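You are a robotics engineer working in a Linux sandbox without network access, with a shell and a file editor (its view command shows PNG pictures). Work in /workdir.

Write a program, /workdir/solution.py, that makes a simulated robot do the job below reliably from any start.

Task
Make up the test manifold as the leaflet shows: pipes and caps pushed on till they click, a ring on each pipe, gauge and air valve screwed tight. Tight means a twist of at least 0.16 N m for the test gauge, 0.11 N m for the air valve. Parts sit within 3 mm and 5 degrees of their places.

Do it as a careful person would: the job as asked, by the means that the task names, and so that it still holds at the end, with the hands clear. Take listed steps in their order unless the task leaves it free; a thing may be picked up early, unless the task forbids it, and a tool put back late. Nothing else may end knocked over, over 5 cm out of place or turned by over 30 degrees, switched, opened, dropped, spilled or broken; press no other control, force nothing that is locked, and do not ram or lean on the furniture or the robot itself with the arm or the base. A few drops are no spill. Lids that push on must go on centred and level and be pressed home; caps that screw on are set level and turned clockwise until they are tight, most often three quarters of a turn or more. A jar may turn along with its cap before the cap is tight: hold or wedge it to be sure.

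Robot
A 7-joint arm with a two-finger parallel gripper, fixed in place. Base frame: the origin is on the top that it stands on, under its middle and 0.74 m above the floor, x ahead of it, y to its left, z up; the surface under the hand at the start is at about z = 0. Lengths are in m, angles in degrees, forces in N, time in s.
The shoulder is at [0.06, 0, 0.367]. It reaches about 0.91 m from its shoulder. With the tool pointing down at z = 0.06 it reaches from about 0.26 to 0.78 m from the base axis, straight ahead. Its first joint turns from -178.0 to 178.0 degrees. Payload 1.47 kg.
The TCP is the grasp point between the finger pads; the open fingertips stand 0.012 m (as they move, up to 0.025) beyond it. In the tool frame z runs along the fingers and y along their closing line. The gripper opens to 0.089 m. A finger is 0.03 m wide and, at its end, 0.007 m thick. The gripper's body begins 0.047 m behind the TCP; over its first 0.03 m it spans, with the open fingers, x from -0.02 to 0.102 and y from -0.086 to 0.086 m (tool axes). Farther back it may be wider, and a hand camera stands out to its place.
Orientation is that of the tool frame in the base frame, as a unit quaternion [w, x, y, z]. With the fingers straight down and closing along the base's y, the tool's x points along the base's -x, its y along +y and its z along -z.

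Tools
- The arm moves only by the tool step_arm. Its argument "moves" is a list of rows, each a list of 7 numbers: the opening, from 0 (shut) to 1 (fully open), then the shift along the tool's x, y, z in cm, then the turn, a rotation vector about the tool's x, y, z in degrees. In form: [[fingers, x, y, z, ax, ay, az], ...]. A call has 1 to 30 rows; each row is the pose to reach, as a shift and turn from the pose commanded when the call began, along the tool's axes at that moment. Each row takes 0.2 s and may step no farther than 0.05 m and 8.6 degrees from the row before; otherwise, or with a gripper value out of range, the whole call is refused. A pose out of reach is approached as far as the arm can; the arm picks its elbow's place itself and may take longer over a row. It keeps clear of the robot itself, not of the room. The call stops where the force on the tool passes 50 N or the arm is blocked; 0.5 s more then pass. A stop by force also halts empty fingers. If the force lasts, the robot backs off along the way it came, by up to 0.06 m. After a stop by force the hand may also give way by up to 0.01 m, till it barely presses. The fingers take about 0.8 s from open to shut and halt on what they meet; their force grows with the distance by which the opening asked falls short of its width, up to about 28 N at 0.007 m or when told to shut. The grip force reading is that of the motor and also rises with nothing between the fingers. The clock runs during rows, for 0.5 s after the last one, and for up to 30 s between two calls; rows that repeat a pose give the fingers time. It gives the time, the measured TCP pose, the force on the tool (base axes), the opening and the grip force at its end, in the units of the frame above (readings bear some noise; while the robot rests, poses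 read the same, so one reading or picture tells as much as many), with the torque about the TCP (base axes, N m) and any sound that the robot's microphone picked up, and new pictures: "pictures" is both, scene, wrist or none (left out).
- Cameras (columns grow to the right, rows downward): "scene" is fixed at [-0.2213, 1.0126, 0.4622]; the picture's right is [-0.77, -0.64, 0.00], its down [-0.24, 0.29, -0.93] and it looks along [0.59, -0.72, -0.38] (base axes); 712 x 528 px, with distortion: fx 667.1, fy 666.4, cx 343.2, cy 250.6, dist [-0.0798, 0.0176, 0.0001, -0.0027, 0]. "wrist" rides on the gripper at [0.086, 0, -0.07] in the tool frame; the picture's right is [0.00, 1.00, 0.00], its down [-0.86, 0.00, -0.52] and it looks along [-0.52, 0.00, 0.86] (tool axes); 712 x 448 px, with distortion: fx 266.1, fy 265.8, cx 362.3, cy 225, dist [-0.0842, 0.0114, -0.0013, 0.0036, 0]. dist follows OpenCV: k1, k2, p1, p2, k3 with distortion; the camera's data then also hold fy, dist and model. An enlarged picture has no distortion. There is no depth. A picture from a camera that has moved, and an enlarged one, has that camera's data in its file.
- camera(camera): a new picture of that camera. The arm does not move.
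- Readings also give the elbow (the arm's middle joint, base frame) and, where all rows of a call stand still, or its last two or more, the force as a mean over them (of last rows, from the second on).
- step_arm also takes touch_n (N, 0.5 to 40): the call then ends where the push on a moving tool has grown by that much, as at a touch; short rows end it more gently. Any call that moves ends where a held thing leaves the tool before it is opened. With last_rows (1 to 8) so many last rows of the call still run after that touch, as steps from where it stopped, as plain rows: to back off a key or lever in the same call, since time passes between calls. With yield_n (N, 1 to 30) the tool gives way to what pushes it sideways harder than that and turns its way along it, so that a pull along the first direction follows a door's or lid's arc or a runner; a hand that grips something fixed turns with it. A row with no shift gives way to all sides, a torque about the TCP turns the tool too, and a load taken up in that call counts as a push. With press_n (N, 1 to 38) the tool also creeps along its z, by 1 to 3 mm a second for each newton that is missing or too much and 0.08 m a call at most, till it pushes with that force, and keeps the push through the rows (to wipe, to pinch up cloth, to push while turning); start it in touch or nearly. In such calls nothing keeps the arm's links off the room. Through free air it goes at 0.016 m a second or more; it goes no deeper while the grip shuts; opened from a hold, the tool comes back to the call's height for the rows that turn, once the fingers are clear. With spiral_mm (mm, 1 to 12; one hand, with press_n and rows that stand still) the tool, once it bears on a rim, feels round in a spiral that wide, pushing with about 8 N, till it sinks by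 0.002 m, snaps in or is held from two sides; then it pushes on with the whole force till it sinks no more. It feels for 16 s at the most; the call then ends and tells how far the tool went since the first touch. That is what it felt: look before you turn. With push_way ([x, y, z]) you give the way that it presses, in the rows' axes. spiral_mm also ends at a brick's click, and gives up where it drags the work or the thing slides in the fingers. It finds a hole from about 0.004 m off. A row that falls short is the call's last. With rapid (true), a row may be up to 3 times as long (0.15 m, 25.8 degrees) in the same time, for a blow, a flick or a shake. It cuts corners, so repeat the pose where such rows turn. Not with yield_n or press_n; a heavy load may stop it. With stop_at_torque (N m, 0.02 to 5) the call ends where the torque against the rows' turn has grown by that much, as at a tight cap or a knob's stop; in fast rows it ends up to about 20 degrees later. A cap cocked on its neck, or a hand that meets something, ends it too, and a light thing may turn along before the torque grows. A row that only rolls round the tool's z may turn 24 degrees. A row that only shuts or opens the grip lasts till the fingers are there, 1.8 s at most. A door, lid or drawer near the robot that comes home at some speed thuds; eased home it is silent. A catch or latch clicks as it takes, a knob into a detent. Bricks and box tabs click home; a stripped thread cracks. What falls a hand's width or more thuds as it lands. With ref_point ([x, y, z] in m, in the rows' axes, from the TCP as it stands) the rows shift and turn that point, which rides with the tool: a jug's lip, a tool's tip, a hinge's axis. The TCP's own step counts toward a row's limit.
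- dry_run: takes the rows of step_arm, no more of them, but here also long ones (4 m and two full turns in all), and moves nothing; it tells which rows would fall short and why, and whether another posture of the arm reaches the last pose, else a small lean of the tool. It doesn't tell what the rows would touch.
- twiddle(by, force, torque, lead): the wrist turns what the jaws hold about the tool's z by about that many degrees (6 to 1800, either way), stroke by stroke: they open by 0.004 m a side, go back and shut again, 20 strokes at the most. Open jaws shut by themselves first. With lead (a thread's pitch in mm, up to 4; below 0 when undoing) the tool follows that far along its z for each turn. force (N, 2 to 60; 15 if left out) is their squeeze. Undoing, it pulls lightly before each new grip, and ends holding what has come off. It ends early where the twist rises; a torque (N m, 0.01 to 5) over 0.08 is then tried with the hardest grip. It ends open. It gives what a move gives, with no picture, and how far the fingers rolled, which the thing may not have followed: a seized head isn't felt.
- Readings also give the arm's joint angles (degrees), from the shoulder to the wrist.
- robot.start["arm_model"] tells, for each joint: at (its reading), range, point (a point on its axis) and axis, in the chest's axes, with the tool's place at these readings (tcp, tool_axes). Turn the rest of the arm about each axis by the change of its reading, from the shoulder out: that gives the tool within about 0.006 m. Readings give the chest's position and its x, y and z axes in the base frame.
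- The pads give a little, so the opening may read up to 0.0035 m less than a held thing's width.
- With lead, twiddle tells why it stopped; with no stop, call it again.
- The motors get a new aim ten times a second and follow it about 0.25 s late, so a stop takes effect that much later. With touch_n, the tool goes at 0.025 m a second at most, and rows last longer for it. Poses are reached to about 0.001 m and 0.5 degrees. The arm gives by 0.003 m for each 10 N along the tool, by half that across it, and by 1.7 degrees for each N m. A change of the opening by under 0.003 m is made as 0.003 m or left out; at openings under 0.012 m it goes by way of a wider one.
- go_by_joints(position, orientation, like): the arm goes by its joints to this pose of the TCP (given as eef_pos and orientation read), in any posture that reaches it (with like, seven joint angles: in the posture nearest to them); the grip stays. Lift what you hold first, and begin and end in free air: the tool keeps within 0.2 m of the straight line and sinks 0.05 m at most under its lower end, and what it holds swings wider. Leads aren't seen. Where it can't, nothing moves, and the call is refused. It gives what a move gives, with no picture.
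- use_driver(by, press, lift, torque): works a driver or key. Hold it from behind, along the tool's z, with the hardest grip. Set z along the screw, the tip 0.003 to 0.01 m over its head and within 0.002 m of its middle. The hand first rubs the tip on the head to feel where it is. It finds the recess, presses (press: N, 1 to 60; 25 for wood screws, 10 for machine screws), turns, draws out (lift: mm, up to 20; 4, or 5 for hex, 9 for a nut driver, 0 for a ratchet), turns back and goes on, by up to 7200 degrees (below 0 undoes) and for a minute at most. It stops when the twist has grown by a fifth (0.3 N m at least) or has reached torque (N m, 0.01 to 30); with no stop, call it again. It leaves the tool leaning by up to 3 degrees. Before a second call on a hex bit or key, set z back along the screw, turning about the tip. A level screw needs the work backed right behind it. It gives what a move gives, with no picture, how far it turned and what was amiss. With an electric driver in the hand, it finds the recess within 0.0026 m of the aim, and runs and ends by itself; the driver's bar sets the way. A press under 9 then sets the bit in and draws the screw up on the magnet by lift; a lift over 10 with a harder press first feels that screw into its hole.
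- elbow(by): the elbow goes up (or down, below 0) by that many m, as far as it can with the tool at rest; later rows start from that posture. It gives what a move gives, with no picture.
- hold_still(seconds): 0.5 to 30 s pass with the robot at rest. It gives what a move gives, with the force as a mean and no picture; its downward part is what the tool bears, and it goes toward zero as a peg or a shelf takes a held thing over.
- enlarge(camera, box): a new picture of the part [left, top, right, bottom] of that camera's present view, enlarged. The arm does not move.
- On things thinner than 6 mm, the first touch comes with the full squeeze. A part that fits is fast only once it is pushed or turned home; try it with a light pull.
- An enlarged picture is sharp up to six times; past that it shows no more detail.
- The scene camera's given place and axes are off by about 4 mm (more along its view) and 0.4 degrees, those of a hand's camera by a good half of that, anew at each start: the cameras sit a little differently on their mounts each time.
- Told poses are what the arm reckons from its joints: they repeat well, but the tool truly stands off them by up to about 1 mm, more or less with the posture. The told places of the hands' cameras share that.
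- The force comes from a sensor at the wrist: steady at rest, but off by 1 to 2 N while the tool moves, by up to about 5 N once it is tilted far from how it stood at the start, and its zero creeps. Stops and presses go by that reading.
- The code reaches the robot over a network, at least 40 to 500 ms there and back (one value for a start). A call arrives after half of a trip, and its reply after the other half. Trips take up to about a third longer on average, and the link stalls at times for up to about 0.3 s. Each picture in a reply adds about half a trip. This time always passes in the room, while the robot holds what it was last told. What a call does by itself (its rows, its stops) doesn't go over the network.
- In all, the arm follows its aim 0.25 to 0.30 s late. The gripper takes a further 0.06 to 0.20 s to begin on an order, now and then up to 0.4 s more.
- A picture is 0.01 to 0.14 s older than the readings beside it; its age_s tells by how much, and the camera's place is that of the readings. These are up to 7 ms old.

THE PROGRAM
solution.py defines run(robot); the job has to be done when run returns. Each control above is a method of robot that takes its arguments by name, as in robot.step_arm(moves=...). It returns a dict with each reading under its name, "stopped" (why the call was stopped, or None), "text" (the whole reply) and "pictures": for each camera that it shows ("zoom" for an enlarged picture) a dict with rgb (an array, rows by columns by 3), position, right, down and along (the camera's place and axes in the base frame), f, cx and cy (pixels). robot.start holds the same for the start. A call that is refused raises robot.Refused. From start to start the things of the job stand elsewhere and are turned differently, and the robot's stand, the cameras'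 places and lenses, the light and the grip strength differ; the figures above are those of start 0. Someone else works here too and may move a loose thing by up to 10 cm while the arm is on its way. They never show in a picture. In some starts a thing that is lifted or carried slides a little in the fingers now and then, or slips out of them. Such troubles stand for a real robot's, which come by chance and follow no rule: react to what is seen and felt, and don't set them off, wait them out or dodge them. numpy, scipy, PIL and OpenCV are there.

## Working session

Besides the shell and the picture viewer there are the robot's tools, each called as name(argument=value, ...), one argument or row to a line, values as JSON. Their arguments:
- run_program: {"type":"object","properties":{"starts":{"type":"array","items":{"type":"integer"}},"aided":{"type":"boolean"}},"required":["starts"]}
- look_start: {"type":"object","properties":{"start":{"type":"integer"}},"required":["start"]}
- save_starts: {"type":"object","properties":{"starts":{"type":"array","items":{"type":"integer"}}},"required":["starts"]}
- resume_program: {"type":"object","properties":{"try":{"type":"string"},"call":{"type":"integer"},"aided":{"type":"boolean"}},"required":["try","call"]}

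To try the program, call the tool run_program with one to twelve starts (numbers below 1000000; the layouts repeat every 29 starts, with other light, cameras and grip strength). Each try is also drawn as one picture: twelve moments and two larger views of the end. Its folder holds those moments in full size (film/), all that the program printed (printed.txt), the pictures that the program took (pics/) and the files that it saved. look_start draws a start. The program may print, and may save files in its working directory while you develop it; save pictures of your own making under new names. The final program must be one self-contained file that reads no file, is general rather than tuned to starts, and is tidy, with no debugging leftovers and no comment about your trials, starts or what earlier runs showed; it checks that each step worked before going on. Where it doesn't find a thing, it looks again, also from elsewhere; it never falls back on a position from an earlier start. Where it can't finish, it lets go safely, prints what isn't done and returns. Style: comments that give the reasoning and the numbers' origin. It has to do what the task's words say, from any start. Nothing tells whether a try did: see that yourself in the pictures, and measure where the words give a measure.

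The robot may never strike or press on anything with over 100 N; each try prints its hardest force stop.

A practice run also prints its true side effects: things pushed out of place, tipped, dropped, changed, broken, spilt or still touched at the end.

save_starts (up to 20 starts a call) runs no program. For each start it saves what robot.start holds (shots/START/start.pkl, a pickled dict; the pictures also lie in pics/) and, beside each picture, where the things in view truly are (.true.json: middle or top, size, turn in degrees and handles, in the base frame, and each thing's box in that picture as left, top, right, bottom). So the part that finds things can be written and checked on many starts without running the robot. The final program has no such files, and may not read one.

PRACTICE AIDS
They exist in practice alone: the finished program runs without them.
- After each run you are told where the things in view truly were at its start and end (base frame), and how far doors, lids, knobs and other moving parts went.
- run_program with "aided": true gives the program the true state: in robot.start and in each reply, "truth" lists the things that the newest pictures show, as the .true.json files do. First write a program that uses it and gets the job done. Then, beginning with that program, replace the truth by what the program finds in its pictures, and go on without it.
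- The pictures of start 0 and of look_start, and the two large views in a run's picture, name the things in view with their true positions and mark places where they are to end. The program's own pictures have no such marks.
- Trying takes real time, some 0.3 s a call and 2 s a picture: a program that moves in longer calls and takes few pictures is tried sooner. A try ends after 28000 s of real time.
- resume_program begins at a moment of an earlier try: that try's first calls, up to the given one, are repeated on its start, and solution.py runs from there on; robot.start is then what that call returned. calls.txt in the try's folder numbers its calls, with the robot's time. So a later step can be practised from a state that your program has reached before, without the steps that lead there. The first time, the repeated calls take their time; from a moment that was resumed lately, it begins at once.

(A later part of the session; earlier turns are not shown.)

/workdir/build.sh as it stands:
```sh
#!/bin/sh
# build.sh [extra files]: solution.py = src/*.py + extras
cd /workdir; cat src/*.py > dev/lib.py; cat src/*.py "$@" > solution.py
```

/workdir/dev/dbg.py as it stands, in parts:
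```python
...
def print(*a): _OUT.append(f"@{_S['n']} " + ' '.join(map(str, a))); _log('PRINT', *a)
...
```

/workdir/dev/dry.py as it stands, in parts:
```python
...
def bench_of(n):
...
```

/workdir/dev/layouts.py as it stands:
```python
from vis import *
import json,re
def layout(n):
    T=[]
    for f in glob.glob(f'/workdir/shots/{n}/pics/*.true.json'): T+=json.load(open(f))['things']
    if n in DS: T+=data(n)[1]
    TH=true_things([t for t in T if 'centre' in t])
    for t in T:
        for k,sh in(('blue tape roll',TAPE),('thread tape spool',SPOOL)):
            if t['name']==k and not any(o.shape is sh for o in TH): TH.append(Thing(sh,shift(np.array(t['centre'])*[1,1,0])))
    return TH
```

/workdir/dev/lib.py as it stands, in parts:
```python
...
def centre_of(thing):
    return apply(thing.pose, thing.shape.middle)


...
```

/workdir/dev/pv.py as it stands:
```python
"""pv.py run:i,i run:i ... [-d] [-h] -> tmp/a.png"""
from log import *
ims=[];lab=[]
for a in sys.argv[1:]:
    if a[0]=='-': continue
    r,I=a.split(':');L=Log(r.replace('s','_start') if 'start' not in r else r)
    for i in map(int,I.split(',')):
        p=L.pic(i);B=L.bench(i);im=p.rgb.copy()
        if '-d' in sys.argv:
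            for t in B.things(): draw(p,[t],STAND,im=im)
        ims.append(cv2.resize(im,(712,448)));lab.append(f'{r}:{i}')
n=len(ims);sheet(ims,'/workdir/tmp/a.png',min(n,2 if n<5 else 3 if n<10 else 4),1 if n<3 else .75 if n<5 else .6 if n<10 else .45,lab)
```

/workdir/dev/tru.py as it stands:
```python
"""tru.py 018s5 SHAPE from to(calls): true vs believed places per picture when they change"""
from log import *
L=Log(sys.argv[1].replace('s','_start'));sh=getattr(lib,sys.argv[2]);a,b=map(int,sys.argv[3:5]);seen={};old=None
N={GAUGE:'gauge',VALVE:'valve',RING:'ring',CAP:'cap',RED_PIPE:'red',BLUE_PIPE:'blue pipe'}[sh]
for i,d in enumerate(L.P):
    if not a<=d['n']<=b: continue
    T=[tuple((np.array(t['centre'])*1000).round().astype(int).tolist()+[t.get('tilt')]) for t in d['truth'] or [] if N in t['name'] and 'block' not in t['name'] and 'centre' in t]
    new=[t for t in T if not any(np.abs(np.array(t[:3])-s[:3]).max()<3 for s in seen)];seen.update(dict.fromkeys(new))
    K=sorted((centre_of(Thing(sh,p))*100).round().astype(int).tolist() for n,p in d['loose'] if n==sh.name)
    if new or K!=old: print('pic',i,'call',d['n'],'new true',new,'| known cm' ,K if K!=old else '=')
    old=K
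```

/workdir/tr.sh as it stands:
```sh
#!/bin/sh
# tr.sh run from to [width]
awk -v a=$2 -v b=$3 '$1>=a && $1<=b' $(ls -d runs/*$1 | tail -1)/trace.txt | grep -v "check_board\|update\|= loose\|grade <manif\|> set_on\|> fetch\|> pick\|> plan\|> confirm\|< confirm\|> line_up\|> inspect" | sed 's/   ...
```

```bash
cd /workdir && export OMP_NUM_THREADS=1 OPENBLAS_NUM_THREADS=1 && sleep 420; cat tmp/a.txt tmp/b.txt | grep -v "slow route" | cut -c1-200 | tr '\n' ';'; cd dev; python - <<'E'
from dry import *
L=bench_of(5);print([(t.shape.name[:5],(centre_of(t)*1000).round().astype(int).tolist()) for t in L])
E
```

```text
0 45s 114 joint moves;1 83s 107 joint moves;2 66s 92 joint moves;3 58s 100 joint moves;4 53s 109 joint moves ;5 83s 257 joint moves ;   red pipe: no red pipe is found that the hand can take ;   NOROUTE survey [[-83.0, -121.0, 185.0], [-127.0, -66.0, 233.0]] gaps [32. 44.] [-111.   46.  -47.  124. -152.  -78.  -26.] [ 135.  -39.   36.  162.   40.   85. -160.] ;   GAVE UP red pipe;6 53s 99 joint moves;7 36s 99 joint moves;8 27s 99 joint moves;9 50s 109 joint moves;10 46s 109 joint moves ;11 58s 103 joint moves;12 28s 99 joint moves;13 49s 105 joint moves;14 46s 103 joint moves;15 72s 88 joint moves;16 40s 91 joint moves;17 46s 100 joint moves;18 65s 100 joint moves;19 59s 99 joint moves;20 40s 93 joint moves;21 49s 105 joint moves;22 48s 108 joint moves;23 64s 116 joint moves ;24 40s 97 joint moves;25 41s 92 joint moves;26 44s 98 joint moves;27 48s 108 joint moves ;28 42s 94 joint moves ;[('manif', [439, -57, 50]), ('leafl', [676, -228, 133]), ('red p', [647, 88, 61]), ('blue ', [683, 122, 61]), ('blue ', [687, 44, 61]), ('spool', [354, -565, 8]), ('tape ', [962, 56, 24]), ('test ', [311, -385, 12]), ('cap', [376, 144, 13]), ('cap', [210, -122, 14]), ('air v',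 [141, -223, 9]), ('cap', [164, -82, 13]), ('cap', [269, -12, 13]), ('ring', [660, 249, 4]), ('ring', [361, 257, 4]), ('ring', [620, 211, 4]), ('ring', [543, 125, 4]), ('gauge', [290, -304, 9]), ('peg b', [685, 83, 17])]
```

```bash
cd /workdir && ./build.sh dev/dbg.py && rm -rf tmp/src_023 && cp -r src tmp/src_023
```

```text
(no output)
```

run_program(
  starts=[48,49,50,51,52,53,54,55,56,57],
  aided=true,
)

```text
start 48: the program ran to its end; ended at 1624 s after 780 calls; force stops 0; side effects: none; picture: runs/023_start48/film.png
truly, at the start (base frame, m): black crimp ring middle [0.352, 0.245, 0.004], turned -158.0 degrees; black crimp ring middle [0.302, 0.107, 0.004], turned -8.0 degrees; black crimp ring middle [0.259, -0.168, 0.004], turned 167.0 degrees; black crimp ring middle [0.333, -0.126, 0.004], turned 108.0 degrees; blue pipe stub middle [0.393, 0.177, 0.061], turned -57.0 degrees; blue pipe stub middle [0.47, 0.168, 0.061], turned -57.0 degrees; red pipe stub middle [0.42, 0.135, 0.061], turned -57.0 degrees; red pipe stub middle [0.443, 0.21, 0.061], turned -57.0 degrees; push-fit cap middle [0.484, -0.194, 0.014], turned 130.0 degrees; push-fit cap middle [0.766, -0.072, 0.014], turned 140.0 degrees; push-fit cap middle [0.654, -0.382, 0.014], turned 73.0 degrees; push-fit cap middle [0.677, -0.294, 0.014], turned -19.0 degrees; test gauge middle [0.685, -0.009, 0.012], turned 51.0 degrees; air valve middle [0.727, -0.347, 0.009], turned -8.0 degrees; manifold board middle [0.552, -0.057, 0.041], turned -45.0 degrees; peg block middle [0.431, 0.172, 0.017], turned -57.0 degrees
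truly, at the end (base frame, m): black crimp ring middle [0.51, -0.071, 0.086], turned 163.0 degrees; black crimp ring middle [0.573, -0.135, 0.086], turned -107.0 degrees; black crimp ring middle [0.662, -0.109, 0.086], turned -136.0 degrees; black crimp ring middle [0.598, -0.046, 0.086], turned 116.0 degrees; blue pipe stub middle [0.51, -0.071, 0.125], turned 135.0 degrees; blue pipe stub middle [0.573, -0.134, 0.125], turned -180.0 degrees; red pipe stub middle [0.598, -0.046, 0.125], turned 135.0 degrees; red pipe stub middle [0.662, -0.11, 0.125], turned -135.0 degrees; push-fit cap middle [0.51, -0.071, 0.159], turned 86.0 degrees; push-fit cap middle [0.598, -0.046, 0.159], turned 95.0 degrees; push-fit cap middle [0.662, -0.11, 0.159], turned 28.0 degrees; push-fit cap middle [0.573, -0.134, 0.159], turned -67.0 degrees; test gauge middle [0.534, 0.018, 0.097], turned -47.0 degrees; air valve middle [0.446, -0.007, 0.083], turned -156.0 degrees; manifold board middle [0.552, -0.057, 0.041], turned -45.0 degrees; gauge block middle [0.799, -0.205, 0.01], turned -45.0 degrees
@150 air valve: the fingers did not close on the air valve
@480 ring: a joint move was refused: it found no way there; nothing moved
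@555 ring: a joint move was refused: it found no way there; nothing moved
@771 The manifold is made up.
calls 771 pics 126 robot 1623s cpu 173s real 1675s

start 49: the program ran to its end; ended at 1433 s after 674 calls; force stops 0; side effects: none; picture: runs/023_start49/film.png
truly, at the start (base frame, m): black crimp ring middle [0.174, 0.589, 0.004], turned 136.0 degrees; black crimp ring middle [0.132, 0.344, 0.004], turned 133.0 degrees; black crimp ring middle [0.162, 0.435, 0.004], turned -124.0 degrees; black crimp ring middle [0.444, 0.658, 0.004], turned 138.0 degrees; blue pipe stub middle [0.28, 0.616, 0.061], turned -88.0 degrees; blue pipe stub middle [0.342, 0.568, 0.061], turned -88.0 degrees; red pipe stub middle [0.282, 0.566, 0.061], turned -88.0 degrees; red pipe stub middle [0.34, 0.618, 0.061], turned -88.0 degrees; push-fit cap middle [0.412, 0.409, 0.014], turned -68.0 degrees; push-fit cap middle [0.43, 0.356, 0.014], turned -120.0 degrees; push-fit cap middle [0.496, -0.038, 0.014], turned -14.0 degrees; push-fit cap middle [0.468, 0.101, 0.014], turned 51.0 degrees; test gauge middle [0.277, -0.082, 0.012], turned 6.0 degrees; air valve middle [0.199, 0.108, 0.009], turned 82.0 degrees; manifold board middle [0.3, 0.32, 0.041], turned -90.0 degrees; leaflet middle [0.577, 0.373, 0.133], turned -91.0 degrees
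truly, at the end (base frame, m): black crimp ring middle [0.258, 0.34, 0.086], turned -17.0 degrees; black crimp ring middle [0.339, 0.205, 0.086], turned -102.0 degrees; black crimp ring middle [0.339, 0.295, 0.086], turned -28.0 degrees; black crimp ring middle [0.259, 0.249, 0.086], turned 119.0 degrees; blue pipe stub middle [0.258, 0.339, 0.125], turned 106.0 degrees; blue pipe stub middle [0.259, 0.249, 0.125], turned 105.0 degrees; red pipe stub middle [0.339, 0.295, 0.125], turned 91.0 degrees; red pipe stub middle [0.34, 0.205, 0.125], turned 91.0 degrees; push-fit cap middle [0.34, 0.205, 0.159], turned -158.0 degrees; push-fit cap middle [0.259, 0.249, 0.159], turned 150.0 degrees; push-fit cap middle [0.339, 0.295, 0.159], turned -104.0 degrees; push-fit cap middle [0.258, 0.339, 0.159], turned -39.0 degrees; test gauge middle [0.338, 0.385, 0.097], turned -90.0 degrees; air valve middle [0.257, 0.429, 0.083], turned 111.0 degrees; manifold board middle [0.298, 0.32, 0.041], turned -89.0 degrees; leaflet middle [0.577, 0.373, 0.133], turned -91.0 degrees
@441 ring: the fingers did not close on the ring
@674 The manifold is made up.
calls 674 pics 110 robot 1432s cpu 131s real 1470s

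start 50: the program ran to its end; ended at 1673 s after 807 calls; force stops 0; side effects: none; picture: runs/023_start50/film.png
truly, at the start (base frame, m): black crimp ring middle [0.09, 0.57, 0.004], turned -46.0 degrees; black crimp ring middle [0.178, 0.663, 0.004], turned 119.0 degrees; black crimp ring middle [0.193, 0.325, 0.004], turned 35.0 degrees; blue pipe stub middle [0.371, 0.665, 0.061], turned -98.0 degrees; blue pipe stub middle [0.424, 0.608, 0.061], turned -98.0 degrees; red pipe stub middle [0.364, 0.616, 0.061], turned -98.0 degrees; red pipe stub middle [0.43, 0.657, 0.061], turned -98.0 degrees; push-fit cap middle [0.096, 0.26, 0.014], turned 53.0 degrees; push-fit cap middle [0.376, -0.024, 0.014], turned 146.0 degrees; push-fit cap middle [0.166, 0.16, 0.014], turned 53.0 degrees; push-fit cap middle [0.229, 0.217, 0.014], turned -92.0 degrees; test gauge middle [0.358, 0.059, 0.012], turned -147.0 degrees; air valve middle [0.236, 0.096, 0.009], turned 91.0 degrees
truly, at the end (base frame, m): black crimp ring middle [0.39, 0.347, 0.086], turned 60.0 degrees; black crimp ring middle [0.31, 0.391, 0.086], turned -170.0 degrees; black crimp ring middle [0.31, 0.302, 0.086], turned -59.0 degrees; black crimp ring middle [0.39, 0.257, 0.086], turned -54.0 degrees; blue pipe stub middle [0.309, 0.391, 0.125], turned 90.0 degrees; blue pipe stub middle [0.31, 0.301, 0.125], turned 90.0 degrees; red pipe stub middle [0.39, 0.347, 0.125], turned 90.0 degrees; red pipe stub middle [0.39, 0.257, 0.125], turned -112.0 degrees; push-fit cap middle [0.39, 0.257, 0.159], turned -37.0 degrees; push-fit cap middle [0.39, 0.347, 0.159], turned 56.0 degrees; push-fit cap middle [0.31, 0.301, 0.159], turned -36.0 degrees; push-fit cap middle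 [0.309, 0.391, 0.159], turned 178.0 degrees; test gauge middle [0.389, 0.437, 0.097], turned -92.0 degrees; air valve middle [0.309, 0.481, 0.083], turned 3.0 degrees; manifold board middle [0.35, 0.372, 0.041], turned -90.0 degrees; leaflet middle [0.611, 0.248, 0.133], turned -89.0 degrees
@77 test gauge: the test gauge does not sit right
@533 ring: the fingers did not close on the ring
@806 The manifold is made up.
calls 806 pics 146 robot 1672s cpu 311s real 1864s

start 51: the program ran to its end; ended at 1274 s after 667 calls; force stops 0; side effects: none; picture: runs/023_start51/film.png
truly, at the start (base frame, m): black crimp ring middle [0.058, 0.611, 0.004], turned 112.0 degrees; black crimp ring middle [0.226, 0.424, 0.004], turned 160.0 degrees; black crimp ring middle [0.22, 0.369, 0.004], turned 43.0 degrees; black crimp ring middle [0.038, 0.453, 0.004], turned -70.0 degrees; blue pipe stub middle [0.284, 0.625, 0.061], turned -66.0 degrees; blue pipe stub middle [0.359, 0.604, 0.061], turned -66.0 degrees; red pipe stub middle [0.304, 0.58, 0.061], turned -66.0 degrees; red pipe stub middle [0.339, 0.65, 0.061], turned -66.0 degrees; push-fit cap middle [0.523, 0.058, 0.014], turned -156.0 degrees; push-fit cap middle [0.467, 0.196, 0.014], turned -160.0 degrees; push-fit cap middle [0.246, 0.043, 0.014], turned 131.0 degrees; push-fit cap middle [0.499, 0.12, 0.014], turned -169.0 degrees; test gauge middle [0.458, -0.084, 0.012], turned -141.0 degrees; air valve middle [0.216, 0.147, 0.009], turned 146.0 degrees; gauge block middle [0.42, 0.04, 0.01], turned -90.0 degrees; leaflet middle [0.634, 0.303, 0.133], turned -91.0 degrees
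truly, at the end (base frame, m): black crimp ring middle [0.391, 0.296, 0.086], turned -174.0 degrees; black crimp ring middle [0.391, 0.206, 0.086], turned 90.0 degrees; black crimp ring middle [0.31, 0.251, 0.086], turned 17.0 degrees; black crimp ring middle [0.311, 0.341, 0.086], turned 26.0 degrees; blue pipe stub middle [0.311, 0.341, 0.125], turned 90.0 degrees; blue pipe stub middle [0.311, 0.251, 0.125], turned 90.0 degrees; red pipe stub middle [0.391, 0.296, 0.125], turned 105.0 degrees; red pipe stub middle [0.39, 0.206, 0.125], turned 89.0 degrees; push-fit cap middle [0.39, 0.206, 0.159], turned -156.0 degrees; push-fit cap middle [0.391, 0.296, 0.159], turned -132.0 degrees; push-fit cap middle [0.311, 0.341, 0.159], turned 42.0 degrees; push-fit cap middle [0.311, 0.251, 0.159], turned -168.0 degrees; test gauge middle [0.391, 0.386, 0.097], turned -87.0 degrees; air valve middle [0.311, 0.431, 0.083], turned -26.0 degrees; manifold board middle [0.351, 0.321, 0.041], turned -90.0 degrees; leaflet middle [0.634, 0.303, 0.133], turned -91.0 degrees
@663 The manifold is made up.
calls 663 pics 105 robot 1274s cpu 132s real 1361s

start 52: the program ran to its end; ended at 1710 s after 910 calls; force stops 0; side effects: none; picture: runs/023_start52/film.png
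truly, at the start (base frame, m): black crimp ring middle [0.193, 0.47, 0.004], turned -151.0 degrees; black crimp ring middle [0.493, 0.558, 0.004], turned -18.0 degrees; black crimp ring middle [0.175, 0.048, 0.004], turned -89.0 degrees; black crimp ring middle [0.481, 0.178, 0.004], turned -57.0 degrees; blue pipe stub middle [0.303, 0.432, 0.061], turned -91.0 degrees; blue pipe stub middle [0.362, 0.381, 0.061], turned -91.0 degrees; red pipe stub middle [0.302, 0.382, 0.061], turned -91.0 degrees; red pipe stub middle [0.363, 0.431, 0.061], turned -91.0 degrees; push-fit cap middle [0.124, 0.25, 0.014], turned -102.0 degrees; push-fit cap middle [0.294, -0.036, 0.014], turned -53.0 degrees; push-fit cap middle [0.233, 0.168, 0.014], turned 179.0 degrees; push-fit cap middle [0.476, 0.082, 0.014], turned -156.0 degrees; test gauge middle [0.472, 0.273, 0.012], turned -37.0 degrees; air valve middle [0.368, -0.213, 0.009], turned -57.0 degrees; manifold board middle [0.35, 0.17, 0.041], turned -90.0 degrees; peg block middle [0.333, 0.406, 0.017], turned -91.0 degrees
truly, at the end (base frame, m): black crimp ring middle [0.298, 0.17, 0.086], turned -75.0 degrees; black crimp ring middle [0.377, 0.124, 0.086], turned -82.0 degrees; black crimp ring middle [0.297, 0.081, 0.086], turned -177.0 degrees; black crimp ring middle [0.377, 0.035, 0.086], turned -8.0 degrees; blue pipe stub middle [0.298, 0.17, 0.125], turned 90.0 degrees; blue pipe stub middle [0.297, 0.08, 0.125], turned 150.0 degrees; red pipe stub middle [0.377, 0.125, 0.125], turned 90.0 degrees; red pipe stub middle [0.377, 0.035, 0.125], turned 89.0 degrees; push-fit cap middle [0.377, 0.125, 0.159], turned 167.0 degrees; push-fit cap middle [0.297, 0.08, 0.159], turned -51.0 degrees; push-fit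 cap middle [0.377, 0.035, 0.159], turned 90.0 degrees; push-fit cap middle [0.298, 0.17, 0.159], turned 113.0 degrees; test gauge middle [0.378, 0.215, 0.097], turned -92.0 degrees; air valve middle [0.298, 0.26, 0.083], turned 79.0 degrees; manifold board middle [0.338, 0.15, 0.041], turned -90.0 degrees; gauge block middle [0.42, -0.11, 0.01], turned -90.0 degrees
@44 test gauge: the hand was stopped on its way down to the test gauge
@433 ring: a joint move was refused: it found no way there; nothing moved
@509 ring: a joint move was refused: it found no way there; nothing moved
@599 ring: the ring does not go on
@710 cap: a joint move was refused: it found no way there; nothing moved
@831 cap: a joint move was refused: it found no way there; nothing moved
@893 The manifold is made up.
calls 893 pics 153 robot 1710s cpu 327s real 1986s

start 53: the program ran to its end; ended at 1596 s after 754 calls; force stops 0; side effects: none; picture: runs/023_start53/film.png
truly, at the start (base frame, m): black crimp ring middle [0.234, -0.173, 0.004], turned 74.0 degrees; black crimp ring middle [0.243, 0.082, 0.004], turned 140.0 degrees; black crimp ring middle [0.196, 0.062, 0.004], turned 125.0 degrees; black crimp ring middle [0.282, -0.095, 0.004], turned 162.0 degrees; blue pipe stub middle [0.38, 0.16, 0.061], turned -49.0 degrees; blue pipe stub middle [0.458, 0.162, 0.061], turned -49.0 degrees; red pipe stub middle [0.413, 0.123, 0.061], turned -49.0 degrees; red pipe stub middle [0.425, 0.2, 0.061], turned -49.0 degrees; push-fit cap middle [0.545, -0.376, 0.014], turned 144.0 degrees; push-fit cap middle [0.762, -0.415, 0.014], turned 1.0 degrees; push-fit cap middle [0.684, -0.16, 0.014], turned -87.0 degrees; push-fit cap middle [0.44, -0.245, 0.014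], turned 27.0 degrees; test gauge middle [0.441, -0.359, 0.012], turned 75.0 degrees; air valve middle [0.63, -0.104, 0.009], turned -79.0 degrees; manifold board middle [0.481, -0.127, 0.041], turned -45.0 degrees
truly, at the end (base frame, m): black crimp ring middle [0.579, -0.192, 0.086], turned 179.0 degrees; black crimp ring middle [0.518, -0.127, 0.086], turned 22.0 degrees; black crimp ring middle [0.429, -0.148, 0.086], turned 168.0 degrees; black crimp ring middle [0.49, -0.214, 0.086], turned 152.0 degrees; blue pipe stub middle [0.429, -0.148, 0.125], turned 133.0 degrees; blue pipe stub middle [0.49, -0.214, 0.125], turned 119.0 degrees; red pipe stub middle [0.518, -0.127, 0.125], turned 133.0 degrees; red pipe stub middle [0.579, -0.193, 0.125], turned 133.0 degrees; push-fit cap middle [0.49, -0.214, 0.159], turned 102.0 degrees; push-fit cap middle [0.518, -0.127, 0.159], turned -46.0 degrees; push-fit cap middle [0.579, -0.193, 0.159], turned -135.0 degrees; push-fit cap middle [0.429, -0.148, 0.159], turned -20.0 degrees; test gauge middle [0.457, -0.061, 0.097], turned -48.0 degrees; air valve middle [0.368, -0.082, 0.083], turned 20.0 degrees; manifold board middle [0.472, -0.135, 0.041], turned -47.0 degrees; gauge block middle [0.728, -0.276, 0.01], turned -45.0 degrees
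@431 ring: the part slipped out of the fingers
@460 ring: the fingers did not close on the ring
@570 cap: the part slipped out of the fingers
@751 The manifold is made up.
calls 751 pics 124 robot 1596s cpu 195s real 1784s

start 54: the program ran to its end; ended at 1638 s after 695 calls; force stops 0; side effects: none; picture: runs/023_start54/film.png
truly, at the start (base frame, m): black crimp ring middle [0.22, 0.687, 0.004], turned 125.0 degrees; black crimp ring middle [0.198, 0.621, 0.004], turned -100.0 degrees; black crimp ring middle [0.135, 0.559, 0.004], turned 126.0 degrees; black crimp ring middle [0.419, 0.341, 0.004], turned -95.0 degrees; blue pipe stub middle [0.351, 0.559, 0.061], turned -94.0 degrees; blue pipe stub middle [0.407, 0.504, 0.061], turned -94.0 degrees; red pipe stub middle [0.348, 0.509, 0.061], turned -94.0 degrees; red pipe stub middle [0.411, 0.554, 0.061], turned -94.0 degrees; push-fit cap middle [0.145, 0.319, 0.014], turned 38.0 degrees; push-fit cap middle [0.286, 0.047, 0.014], turned 36.0 degrees; push-fit cap middle [0.281, -0.079, 0.014], turned 81.0 degrees; test gauge middle [0.445, 0.096, 0.012], turned -55.0 degrees; air valve middle [0.34, -0.022, 0.009], turned 119.0 degrees; leaflet middle [0.591, 0.261, 0.133], turned -91.0 degrees; manifold board middle [0.3, 0.27, 0.041], turned -90.0 degrees; peg block middle [0.379, 0.532, 0.017], turned -94.0 degrees
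truly, at the end (base frame, m): black crimp ring middle [0.339, 0.245, 0.086], turned 120.0 degrees; black crimp ring middle [0.259, 0.199, 0.086], turned 10.0 degrees; black crimp ring middle [0.34, 0.155, 0.086], turned 163.0 degrees; black crimp ring middle [0.258, 0.289, 0.086], turned -149.0 degrees; blue pipe stub middle [0.259, 0.29, 0.125], turned 91.0 degrees; blue pipe stub middle [0.259, 0.2, 0.125], turned 105.0 degrees; red pipe stub middle [0.339, 0.245, 0.125], turned 105.0 degrees; red pipe stub middle [0.34, 0.155, 0.125], turned 176.0 degrees; push-fit cap middle [0.34, 0.155, 0.159], turned -53.0 degrees; push-fit cap middle [0.259, 0.29, 0.159], turned -53.0 degrees; push-fit cap middle [0.339, 0.245, 0.159], turned 73.0 degrees; push-fit cap middle [0.259, 0.2, 0.159], turned -9.0 degrees; test gauge middle [0.338, 0.335, 0.097], turned -91.0 degrees; air valve middle [0.258, 0.38, 0.083], turned 74.0 degrees; manifold board middle [0.299, 0.27, 0.041], turned -90.0 degrees; leaflet middle [0.591, 0.261, 0.133], turned -91.0 degrees
@695 The manifold is made up.
calls 695 pics 107 robot 1637s cpu 203s real 1767s

start 55: the program ran to its end; ended at 1362 s after 660 calls; force stops 0; side effects: none; picture: runs/023_start55/film.png
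truly, at the start (base frame, m): black crimp ring middle [0.343, 0.364, 0.004], turned 18.0 degrees; black crimp ring middle [0.381, 0.201, 0.004], turned -100.0 degrees; black crimp ring middle [0.316, -0.071, 0.004], turned -150.0 degrees; black crimp ring middle [0.339, -0.015, 0.004], turned 145.0 degrees; blue pipe stub middle [0.235, 0.21, 0.061], turned -29.0 degrees; blue pipe stub middle [0.308, 0.238, 0.061], turned -29.0 degrees; red pipe stub middle [0.279, 0.186, 0.061], turned -29.0 degrees; red pipe stub middle [0.264, 0.262, 0.061], turned -29.0 degrees; push-fit cap middle [0.461, -0.129, 0.014], turned 10.0 degrees; push-fit cap middle [0.634, -0.182, 0.014], turned 131.0 degrees; push-fit cap middle [0.869, -0.132, 0.014], turned 107.0 degrees; push-fit cap middle [0.683, -0.015, 0.014], turned -104.0 degrees; test gauge middle [0.656, -0.334, 0.012], turned 146.0 degrees; air valve middle [0.755, -0.046, 0.009], turned 38.0 degrees; manifold board middle [0.481, 0.014, 0.041], turned -45.0 degrees; leaflet middle [0.679, 0.227, 0.133], turned -46.0 degrees
truly, at the end (base frame, m): black crimp ring middle [0.59, -0.039, 0.086], turned -9.0 degrees; black crimp ring middle [0.438, -0.001, 0.086], turned -127.0 degrees; black crimp ring middle [0.502, -0.064, 0.086], turned 60.0 degrees; black crimp ring middle [0.526, 0.025, 0.086], turned 17.0 degrees; blue pipe stub middle [0.438, -0.001, 0.125], turned 136.0 degrees; blue pipe stub middle [0.502, -0.064, 0.125], turned 136.0 degrees; red pipe stub middle [0.526, 0.025, 0.125], turned 135.0 degrees; red pipe stub middle [0.59, -0.039, 0.125], turned 135.0 degrees; push-fit cap middle [0.502, -0.064, 0.159], turned -34.0 degrees; push-fit cap middle [0.526, 0.025, 0.159], turned 131.0 degrees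; push-fit cap middle [0.438, -0.001, 0.159], turned 61.0 degrees; push-fit cap middle [0.59, -0.039, 0.159], turned -148.0 degrees; test gauge middle [0.462, 0.088, 0.097], turned -43.0 degrees; air valve middle [0.374, 0.063, 0.083], turned -174.0 degrees; manifold board middle [0.48, 0.014, 0.041], turned -45.0 degrees; gauge block middle [0.728, -0.134, 0.01], turned -45.0 degrees
@659 The manifold is made up.
calls 659 pics 105 robot 1362s cpu 124s real 1407s

start 56: the program ran to its end; ended at 1628 s after 834 calls; force stops 2, the hardest at 122 N; side effects: new filter tipped; new filter was pushed out of place; picture: runs/023_start56/film.png
truly, at the start (base frame, m): black crimp ring middle [0.169, 0.529, 0.004], turned -152.0 degrees; black crimp ring middle [0.119, 0.522, 0.004], turned -107.0 degrees; black crimp ring middle [0.451, 0.49, 0.004], turned -81.0 degrees; black crimp ring middle [0.435, 0.274, 0.004], turned 131.0 degrees; blue pipe stub middle [0.328, 0.609, 0.061], turned -93.0 degrees; blue pipe stub middle [0.385, 0.557, 0.061], turned -93.0 degrees; red pipe stub middle [0.325, 0.559, 0.061], turned -93.0 degrees; red pipe stub middle [0.388, 0.606, 0.061], turned -93.0 degrees; push-fit cap middle [0.133, 0.263, 0.014], turned 125.0 degrees; push-fit cap middle [0.213, -0.043, 0.014], turned -101.0 degrees; push-fit cap middle [0.197, 0.077, 0.014], turned -25.0 degrees; test gauge middle [0.516, 0.017, 0.012], turned 99.0 degrees; air valve middle [0.288, 0.029, 0.009], turned 144.0 degrees; leaflet middle [0.589, 0.299, 0.133], turned -92.0 degrees; manifold board middle [0.3, 0.32, 0.041], turned -90.0 degrees; peg block middle [0.357, 0.583, 0.017], turned -93.0 degrees
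truly, at the end (base frame, m): black crimp ring middle [0.169, 0.529, 0.004], turned -152.0 degrees; black crimp ring middle [0.119, 0.522, 0.004], turned -107.0 degrees; blue pipe stub middle [0.181, 0.634, 0.061], turned -117.0 degrees; blue pipe stub middle [0.208, 0.561, 0.061], turned -117.0 degrees; red pipe stub middle [0.286, 0.277, 0.125], turned 126.0 degrees; push-fit cap middle [0.133, 0.263, 0.014], turned 125.0 degrees; push-fit cap middle [0.213, -0.043, 0.014], turned -101.0 degrees; push-fit cap middle [0.197, 0.077, 0.014], turned -25.0 degrees; air valve middle [0.162, 0.374, 0.083], turned -178.0 degrees; clean filter middle [0.237, -0.484, 0.12], turned 85.0 degrees; green wall tile middle [0.246, -0.458, 0.064], turned 89.0 degrees; cork sanding block middle [0.48, -0.7, 0.076], turned 160.0 degrees
@291 red pipe: the part slipped out of the fingers
@375 red pipe: no red pipe is found that the hand can take
@456 red pipe: no red pipe is found that the hand can take
@526 red pipe: no red pipe is found that the hand can take
@633 red pipe: no red pipe is found that the hand can take
@670 red pipe: no red pipe is found that the hand can take
@727 red pipe: no red pipe is found that the hand can take
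@768 red pipe: no red pipe is found that the hand can take
@823 Stopped: the red pipe could not be fitted. Not done: red pipe, blue pipe, blue pipe, ring, ring, ring, ring, cap, cap, cap, cap.
calls 823 pics 168 robot 1628s cpu 468s real 1866s

start 57: the program ran to its end; ended at 1681 s after 838 calls; force stops 0; side effects: none; picture: runs/023_start57/film.png
truly, at the start (base frame, m): black crimp ring middle [0.486, 0.541, 0.004], turned 172.0 degrees; black crimp ring middle [0.456, 0.63, 0.004], turned 12.0 degrees; black crimp ring middle [0.159, 0.463, 0.004], turned -108.0 degrees; black crimp ring middle [0.238, 0.129, 0.004], turned -48.0 degrees; blue pipe stub middle [0.317, 0.521, 0.061], turned -64.0 degrees; blue pipe stub middle [0.393, 0.503, 0.061], turned -64.0 degrees; red pipe stub middle [0.339, 0.476, 0.061], turned -64.0 degrees; red pipe stub middle [0.371, 0.548, 0.061], turned -64.0 degrees; push-fit cap middle [0.13, 0.244, 0.014], turned 52.0 degrees; push-fit cap middle [0.473, 0.102, 0.014], turned -73.0 degrees; push-fit cap middle [0.191, -0.06, 0.014], turned -128.0 degrees; push-fit cap middle [0.237, 0.242, 0.014], turned -31.0 degrees; test gauge middle [0.201, 0.022, 0.012], turned 79.0 degrees; air valve middle [0.327, -0.052, 0.009], turned 23.0 degrees; manifold board middle [0.35, 0.22, 0.041], turned -90.0 degrees; leaflet middle [0.643, 0.209, 0.133], turned -91.0 degrees
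truly, at the end (base frame, m): black crimp ring middle [0.309, 0.24, 0.086], turned 64.0 degrees; black crimp ring middle [0.389, 0.195, 0.086], turned 7.0 degrees; black crimp ring middle [0.389, 0.105, 0.086], turned 63.0 degrees; black crimp ring middle [0.238, 0.208, 0.004], turned -57.0 degrees; blue pipe stub middle [0.309, 0.24, 0.125], turned 89.0 degrees; blue pipe stub middle [0.309, 0.15, 0.125], turned 105.0 degrees; red pipe stub middle [0.389, 0.195, 0.125], turned 90.0 degrees; red pipe stub middle [0.39, 0.105, 0.125], turned 90.0 degrees; push-fit cap middle [0.13, 0.244, 0.014], turned 52.0 degrees; push-fit cap middle [0.473, 0.102, 0.014], turned -73.0 degrees; push-fit cap middle [0.191, -0.06, 0.014], turned -128.0 degrees; push-fit cap middle [0.237, 0.242, 0.014], turned -31.0 degrees; test gauge middle [0.389, 0.285, 0.097], turned -89.0 degrees; air valve middle [0.309, 0.33, 0.083], turned 39.0 degrees; manifold board middle [0.349, 0.22, 0.041], turned -90.0 degrees; gauge block middle [0.42, -0.06, 0.01], turned -90.0 degrees
@404 ring: the fingers did not close on the ring
@528 ring: no ring is found that the hand can take
@601 ring: no ring is found that the hand can take
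@672 ring: no ring is found that the hand can take
@741 ring: no ring is found that the hand can take
@761 ring: no ring is found that the hand can take
@781 ring: no ring is found that the hand can take
@801 ring: no ring is found that the hand can take
@821 ring: no ring is found that the hand can take
@838 Stopped: the ring could not be fitted. Not done: ring, cap, cap, cap, cap.
calls 838 pics 189 robot 1681s cpu 292s real 1760s
```

```bash
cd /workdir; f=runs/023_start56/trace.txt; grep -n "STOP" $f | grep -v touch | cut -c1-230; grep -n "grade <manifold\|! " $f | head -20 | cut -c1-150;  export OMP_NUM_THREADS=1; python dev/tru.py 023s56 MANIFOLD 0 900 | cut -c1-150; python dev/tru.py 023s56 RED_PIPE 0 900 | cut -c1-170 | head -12
```

```text
208: 134  341.7    . 30r [  0.18   0.07 174.19] {'stop_at_torque': 0.09} [338.7 385.  128. ] F [ 0.3 -0.4  0.7] Tz -0.07 w 24.1 STOP stopped in row 2: the torque grew by the amount asked  
336: 220  519.3    . 30r [  0.11   0.07 179.9 ] {'stop_at_torque': 0.09} [258.9 429.3  98.9] F [-1.  -1.2  0.7] Tz -0.11 w 17.9 STOP stopped in row 29: the torque grew by the amount asked  
465: 291  636.3    . J[ 39  14   8 116  -2  50 100] OTHERPOSTURE  [409.8 371.4 235.4] F [ 1.6 -2.4 -0.1] Tz 0.01 w 8.1 STOP the held thing left the tool HEARD thud 
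849: 526  965.5    . J[24 29  1 95 -1 67  1]  [553.7 223.5 212. ] F [ 1.3 -2.5 -0.4] Tz -0.08 w 8.1 STOP the force on the tool passed its limit at 69 N (the readings are from after the stop)  
1177: 714 1395.1      . J[-28 -18 -85 146 -91  21  76] OTHERPOSTURE  [ -86.7 -436.6  223.4] F [ 0.  -1.3  0.9] Tz -0.07 w 8.1 STOP the force on the tool passed its limit at 122 N (the readings are from after the stop)  
466: 291  636.3    ! insert the part slipped out of the fingers
467: 291  636.3   ! set_on the part slipped out of the fingers
599: 375  761.2   ! fetch no red pipe is found that the hand can take
675: 419  825.1     ! look a joint move was refused: it found no way there; nothing moved
731: 456  874.2   ! fetch no red pipe is found that the hand can take
801: 493  922.1     ! look a joint move was refused: it found no way there; nothing moved
850: 526  965.5    ! look a joint move ended early: the force on the tool passed its limit at 69 N (the readings are from after the stop); the command
851: 526  965.5   ! fetch no red pipe is found that the hand can take
1026: 633 1170.0   ! fetch no red pipe is found that the hand can take
1097: 670 1278.2     ! find_board the manifold is not in sight
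1098: 670 1278.2    ! refind_board the manifold is not in sight
1099: 670 1278.2   ! regroup the manifold is not in sight
1101: 670 1278.2   ! fetch no red pipe is found that the hand can take
1178: 714 1395.1      ! look a joint move ended early: the force on the tool passed its limit at 122 N (the readings are from after the stop); the com
1201: 727 1415.3   ! fetch no red pipe is found that the hand can take
1276: 768 1500.5     ! find_board the manifold is not in sight
1277: 768 1500.5    ! refind_board the manifold is not in sight
1278: 768 1500.5   ! regroup the manifold is not in sight
1280: 768 1500.5   ! fetch no red pipe is found that the hand can take
1376: 823 1628.2  ! complete the red pipe could not be fitted
pic 0 call 4 new true [(325, 559, 61, 0), (388, 606, 61, 0)] | known cm []
pic 7 call 26 new true [] | known cm [[32, 56, 6], [39, 61, 6]]
pic 30 call 241 new true [] | known cm [[33, 56, 6], [39, 61, 6]]
pic 31 call 249 new true [(341, 294, 167, 1)] | known cm [[39, 61, 6]]
pic 32 call 259 new true [(340, 295, 126, 0)] | known cm =
pic 38 call 295 new true [(486, 319, 8, 90)] | known cm []
pic 43 call 313 new true [] | known cm [[49, 32, 1]]
pic 44 call 317 new true [] | known cm [[48, 32, 1]]
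pic 59 call 375 new true [] | known cm [[49, 32, 1]]
pic 60 call 379 new true [] | known cm [[48, 32, 1]]
pic 77 call 445 new true [(475, 319, 8, 90)] | known cm =
pic 81 call 460 new true [] | known cm [[47, 32, 1]]Traceback (most recent call last):
  File "/workdir/dev/tru.py", line 4, in <module>
    N={GAUGE:'gauge',VALVE:'valve',RING:'ring',CAP:'cap',RED_PIPE:'red',BLUE_PIPE:'blue pipe'}[sh]
      ~~~~~~~~~~~~~~~~~~~~~~~~~~~~~~~~~~~~~~~~~~~~~~~~~~~~~~~~~~~~~~~~~~~~~~~~~~~~~~~~~~~~~~~~^^^^
KeyError: <lib.Shape object at 0x7f17a607a470>
```

View /workdir/runs/023_start56/film.png

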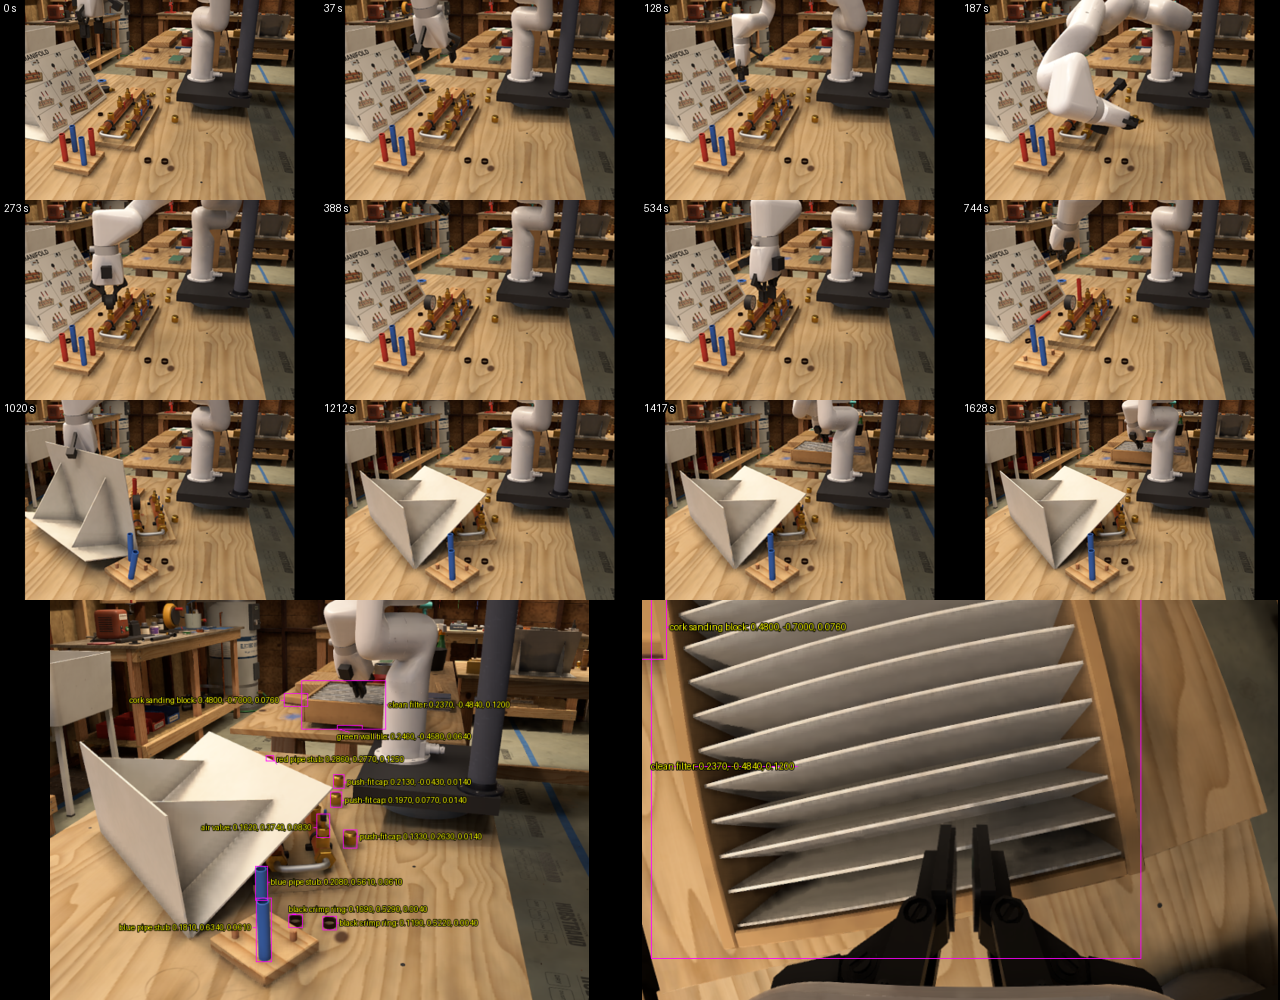

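```bash
cd /workdir && export OMP_NUM_THREADS=1; python dev/tru.py 023s57 RING 380 620 | cut -c1-170 | head -14; grep -n "= loose" runs/023_start56/trace.txt | awk '{print $2, ($0 ~ /leaf/) ? "L":"-"}' | uniq -f1 | tr '\n' ' '; ./tr.sh 023_start57 505 530 120 | grep -v "\. 2r\|\. J\[" | head -20; python dev/pv.py 023s56:43,44 023s57:72,73 -d
```

```text
pic 58 call 387 new true [(486, 541, 4, 0), (389, 195, 86, 0), (159, 463, 4, 0), (238, 129, 4, 0)] | known cm [[16, 46, 0], [24, 13, 0], [49, 54, 0]]
pic 62 call 411 new true [(238, 208, 4, 0)] | known cm [[16, 46, 0], [49, 54, 0]]
pic 67 call 430 new true [] | known cm [[16, 46, 0], [24, 21, 0], [49, 54, 0]]
pic 69 call 442 new true [(389, 105, 197, 0)] | known cm [[24, 21, 0], [49, 54, 0]]
pic 70 call 451 new true [(389, 105, 86, 0)] | known cm =
pic 74 call 466 new true [(308, 239, 197, 0)] | known cm [[24, 21, 0]]
pic 75 call 475 new true [(309, 240, 86, 0)] | known cm =
4 - 23 L 525 - 615 L 506 . pic 86 [153, 14, 573, 279]
506 > look [348. 659.5 0. ] 0.180 0.360 25 6.397
509 . pic 87 [156, 13, 575, 277]
509 > look [588. 660.2 0. ] 0.180 0.360 25 -8.662
512 . pic 88 [154, 15, 570, 277]
512 > look [588.7 440.2 0. ] 0.180 0.360 25 -20.230
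515 . pic 89 [158, 15, 573, 276]
515 > look [589.3 220.2 0. ] 0.180 0.360 25 -37.427
518 . pic 90 [155, 15, 573, 278]
518 > look [590. 0.2 0. ] 0.180 0.360 25 -59.989
521 . pic 91 [153, 14, 574, 279]
521 > look [ 590.7 -219.8 0. ] 0.180 0.360 25 277.496
524 . pic 92 [155, 14, 574, 277]
524 < survey list
524 > look [238.7 207.3 2. ] 0.080 0.250 20
528 . pic 93 [229, 38, 498, 207]
528 < plan (None None)
528 ! fetch no ring is found that the hand can take
528 PRINT ring: no ring is found that the hand can take
528 > regroup [ring (70, -40)]
```

View /workdir/tmp/a.png

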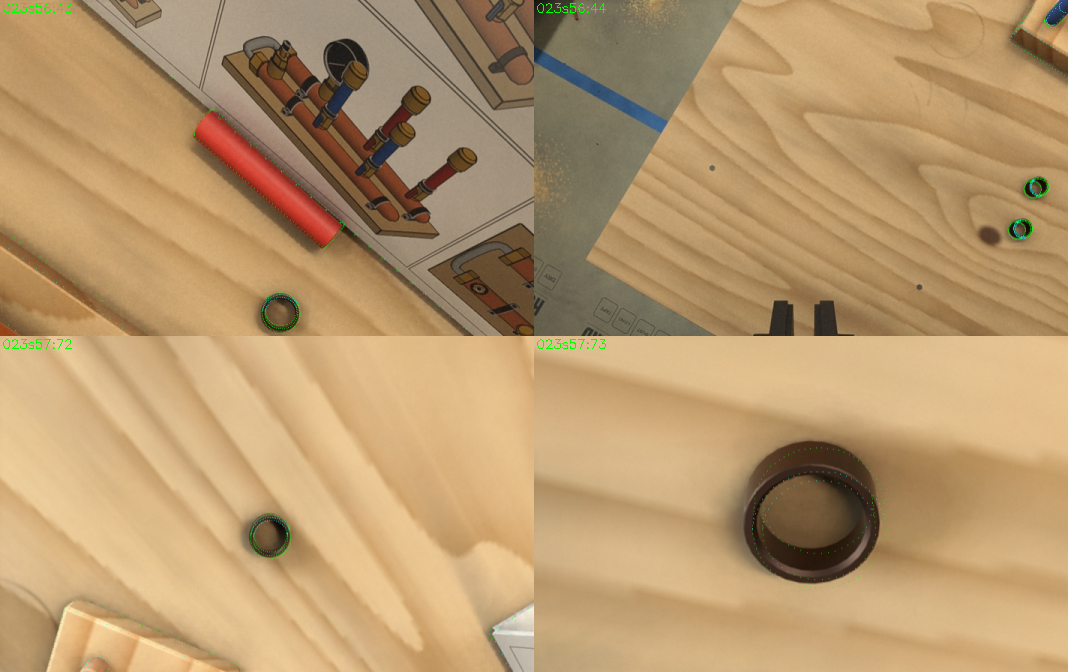

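```bash
cd /workdir; ./tr.sh 023_start50 48 66 140 | grep -v "sink \[\|line_up\|start_thread \[" ; grep -m3 "grade <test gauge" -A0 <(awk '$1>77' runs/023_start50/trace.txt | grep -v "tilt0.0") | cut -c1-120; python dev/tru.py 023s50 GAUGE 50 100 | cut -c1-100; ./tr.sh 023_start52 37 45 140;  python dev/tru.py 023s52 GAUGE 30 60 | cut -c1-100
```

```text
48 . 5r [0.72 7. 0. ] {'touch_n': 5} [345.7 72.1 28.3] F [-0.2 0.2 0.7] Tz 0.0 w 64.0 
49 . 2r [0.5 0. 0. ] [345.5 72.3 28.5] F [-0.3 0.3 0.9] Tz 0.0 w 52.0 
50 . 7r [ 0.5 -7. 0. ] [301.3 94.1 78.2] F [-0.3 0. -0.2] Tz 0.02 w 52.0 
50 < fetch None
50 > insert [test gauge (-65, 40)]
51 . J[ 61 2 -1 145 116 -52 -44] [385.5 128. 278.4] F [-0.2 0.1 -0.2] Tz 0.0 w 52.0 
51 REFUSED go_by_joints it found no way there; nothing moved
52 . J[ 56 13 -2 131 99 -20 -33] [471. 295.5 229.6] F [-0.1 -0.3 -0.3] Tz 0.04 w 52.0 
53 . J[ 45 24 2 118 82 11 -21] [486.9 428.8 197.9] F [ 0. -0.5 -0.4] Tz 0.02 w 52.0 
54 . J[28 45 7 91 44 74 4] [405.1 430.3 151.3] F [ 0.4 -0.9 -0.7] Tz -0.05 w 52.0 
55 . 2r [ 0.5 -0. 0. ] [405.1 430.5 151.4] F [ 0.4 -0.9 -0.6] Tz -0.07 w 52.0 
55 > sight_in [test gauge (-65, 40)] P[23.8 25.6 47.4]z[-0.61 -0.5 -0.61]x112
56 . pic 13 [292, 114, 549, 275]
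56 < sight_in (P[390.6 435.9 94.4]z[-0. -0.01 1. ]x-97 [390.3 435.6 69.7])
56 INHAND test gauge true-prior [-0.2 -0.7 0.1] true-fit [-1.5 -0.7 0.6] tilt 0 fit 0 pic 13
57 . 2r [0.5 0.02 0.13] [405.1 430.5 151.4] F [ 0.6 -0.9 -0.7] Tz -0.04 w 52.0 
58 . 2r [ 0.5 -0. -0. ] [405.1 430.5 151.4] F [ 0.4 -0.9 -0.7] Tz -0.07 w 52.0 
59 . 23r [ 0.5 2.15 -0. ] {'touch_n': 4} [405.5 430.5 119. ] F [ 0.4 -1. 0.4] Tz -0.1 w 52.0 STOP  22: touch 
59 < sink 0.008
60 . 3r [0.5 0.03 6.14] [404.5 428. 119.1] F [ 1.2 -1.5 2.8] Tz -0.05 w 52.0 
60 > holds_fast
61 . 6r [ 0.5 -0.26 0.14] [404.4 428. 119.1] F [ 2.4 1.4 -6. ] Tz -0.05 w 52.0 
62 . 3r [0.5 0.18 0. ] [404.5 428. 119.1] F [ 1. -1. -3.] Tz -0.1 w 52.0 
62 < holds_fast True
62 < start_thread True
62 < insert P[404.5 428. 126.6]z[-0.57 0.55 -0.61]x10
63 . 2r [ 0.5 -0. 0.03] [404.5 428. 119.1] F [ 0.9 -1.5 -3.6] Tz -0.08 w 52.0 
64 . 2r [ 0.72 -0. -0. ] [404.3 428.3 119.7] F [ 0.4 -1.1 -0.8] Tz -0.04 w 64.0 
65 . 6r [ 0.72 -2.94 -0. ] [403.9 428.5 167.9] F [ 0.4 -1.1 0.2] Tz -0.05 w 64.0 
65 > secure [test gauge (-65, 40)]
65 > look [389.6 435.5 102.4] 0.070 0.220 45 -127.119
66 . J[52 43 1 65 -1 93 0] [400.3 452.3 250.9] F [-0.1 -0.2 0. ] Tz 0.0 w 64.0 
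 115  268.1     grade <test gauge [390.5 420.8  71.8] tilt42.1 yaw-94.4> 0.53
pic 13 call 56 new true [(389, 435, 134, 0)] | known cm []
pic 14 call 68 new true [(377, 446, 99, 28)] | known cm =
37 . pic 11 [226, 36, 499, 208]
37 < plan ((0.421 P[462.8 261.8 24.3]z[ 0. -0. -1.]x8 G52 [ 0. 0. 1000.]) (0.220 P[128.7 375.9 24.3]z[ 0. 0. -1.]x45 G52 [ 0. 0. 1000.]))
38 . 2r [ 0.72 -0. 0. ] [476.4 276.5 187.4] F [ 0.2 -0.1 0.4] Tz -0.01 w 64.0 
39 . J[ 33 26 0 126 1 28 25] [462.9 262.1 94.9] F [0. 0.1 0. ] Tz 0.0 w 64.0 
40 . 2r [0.72 0. 0. ] [462.8 261.7 94.8] F [0. 0.1 0. ] Tz 0.0 w 64.0 
41 . pic 12 [239, 126, 457, 263]
41 grade <test gauge [494. 303.2 12. ] tilt90.0 yaw-37.1> 0.69
42 . 2r [ 0.72 -0. 0.04] [462.8 261.8 94.8] F [0. 0.1 0.2] Tz 0.0 w 64.0 
43 . 5r [ 0.72 7. -0. ] {'touch_n': 5} [462.7 262. 44.1] F [ 0.2 -0.5 1.4] Tz 0.0 w 64.0 STOP  4: touch 
44 . 7r [ 0.72 -7. -0. ] [462.8 261.9 113.8] F [-0.1 0.2 0.2] Tz -0.02 w 64.0 
44 ! pick the hand was stopped on its way down to the test gauge
44 ! fetch the hand was stopped on its way down to the test gauge
44 PRINT test gauge: the hand was stopped on its way down to the test gauge
44 > regroup [test gauge (-65, 40)]
44 > clear_hand test gauge
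45 . 10r [ 0.72 -10. -0. ] [462.8 262.3 213.4] F [0.2 0. 0.6] Tz 0.0 w 64.0 
45 > refind_board
45 > look [349. 169.3 0. ] 0.250 0.450
pic 9 call 31 new true [(472, 273, 12, 90)] | known cm []
pic 11 call 37 new true [] | known cm [[47, 27, 1]]
pic 13 call 48 new true [(476, 231, 12, 90)] | known cm []
```

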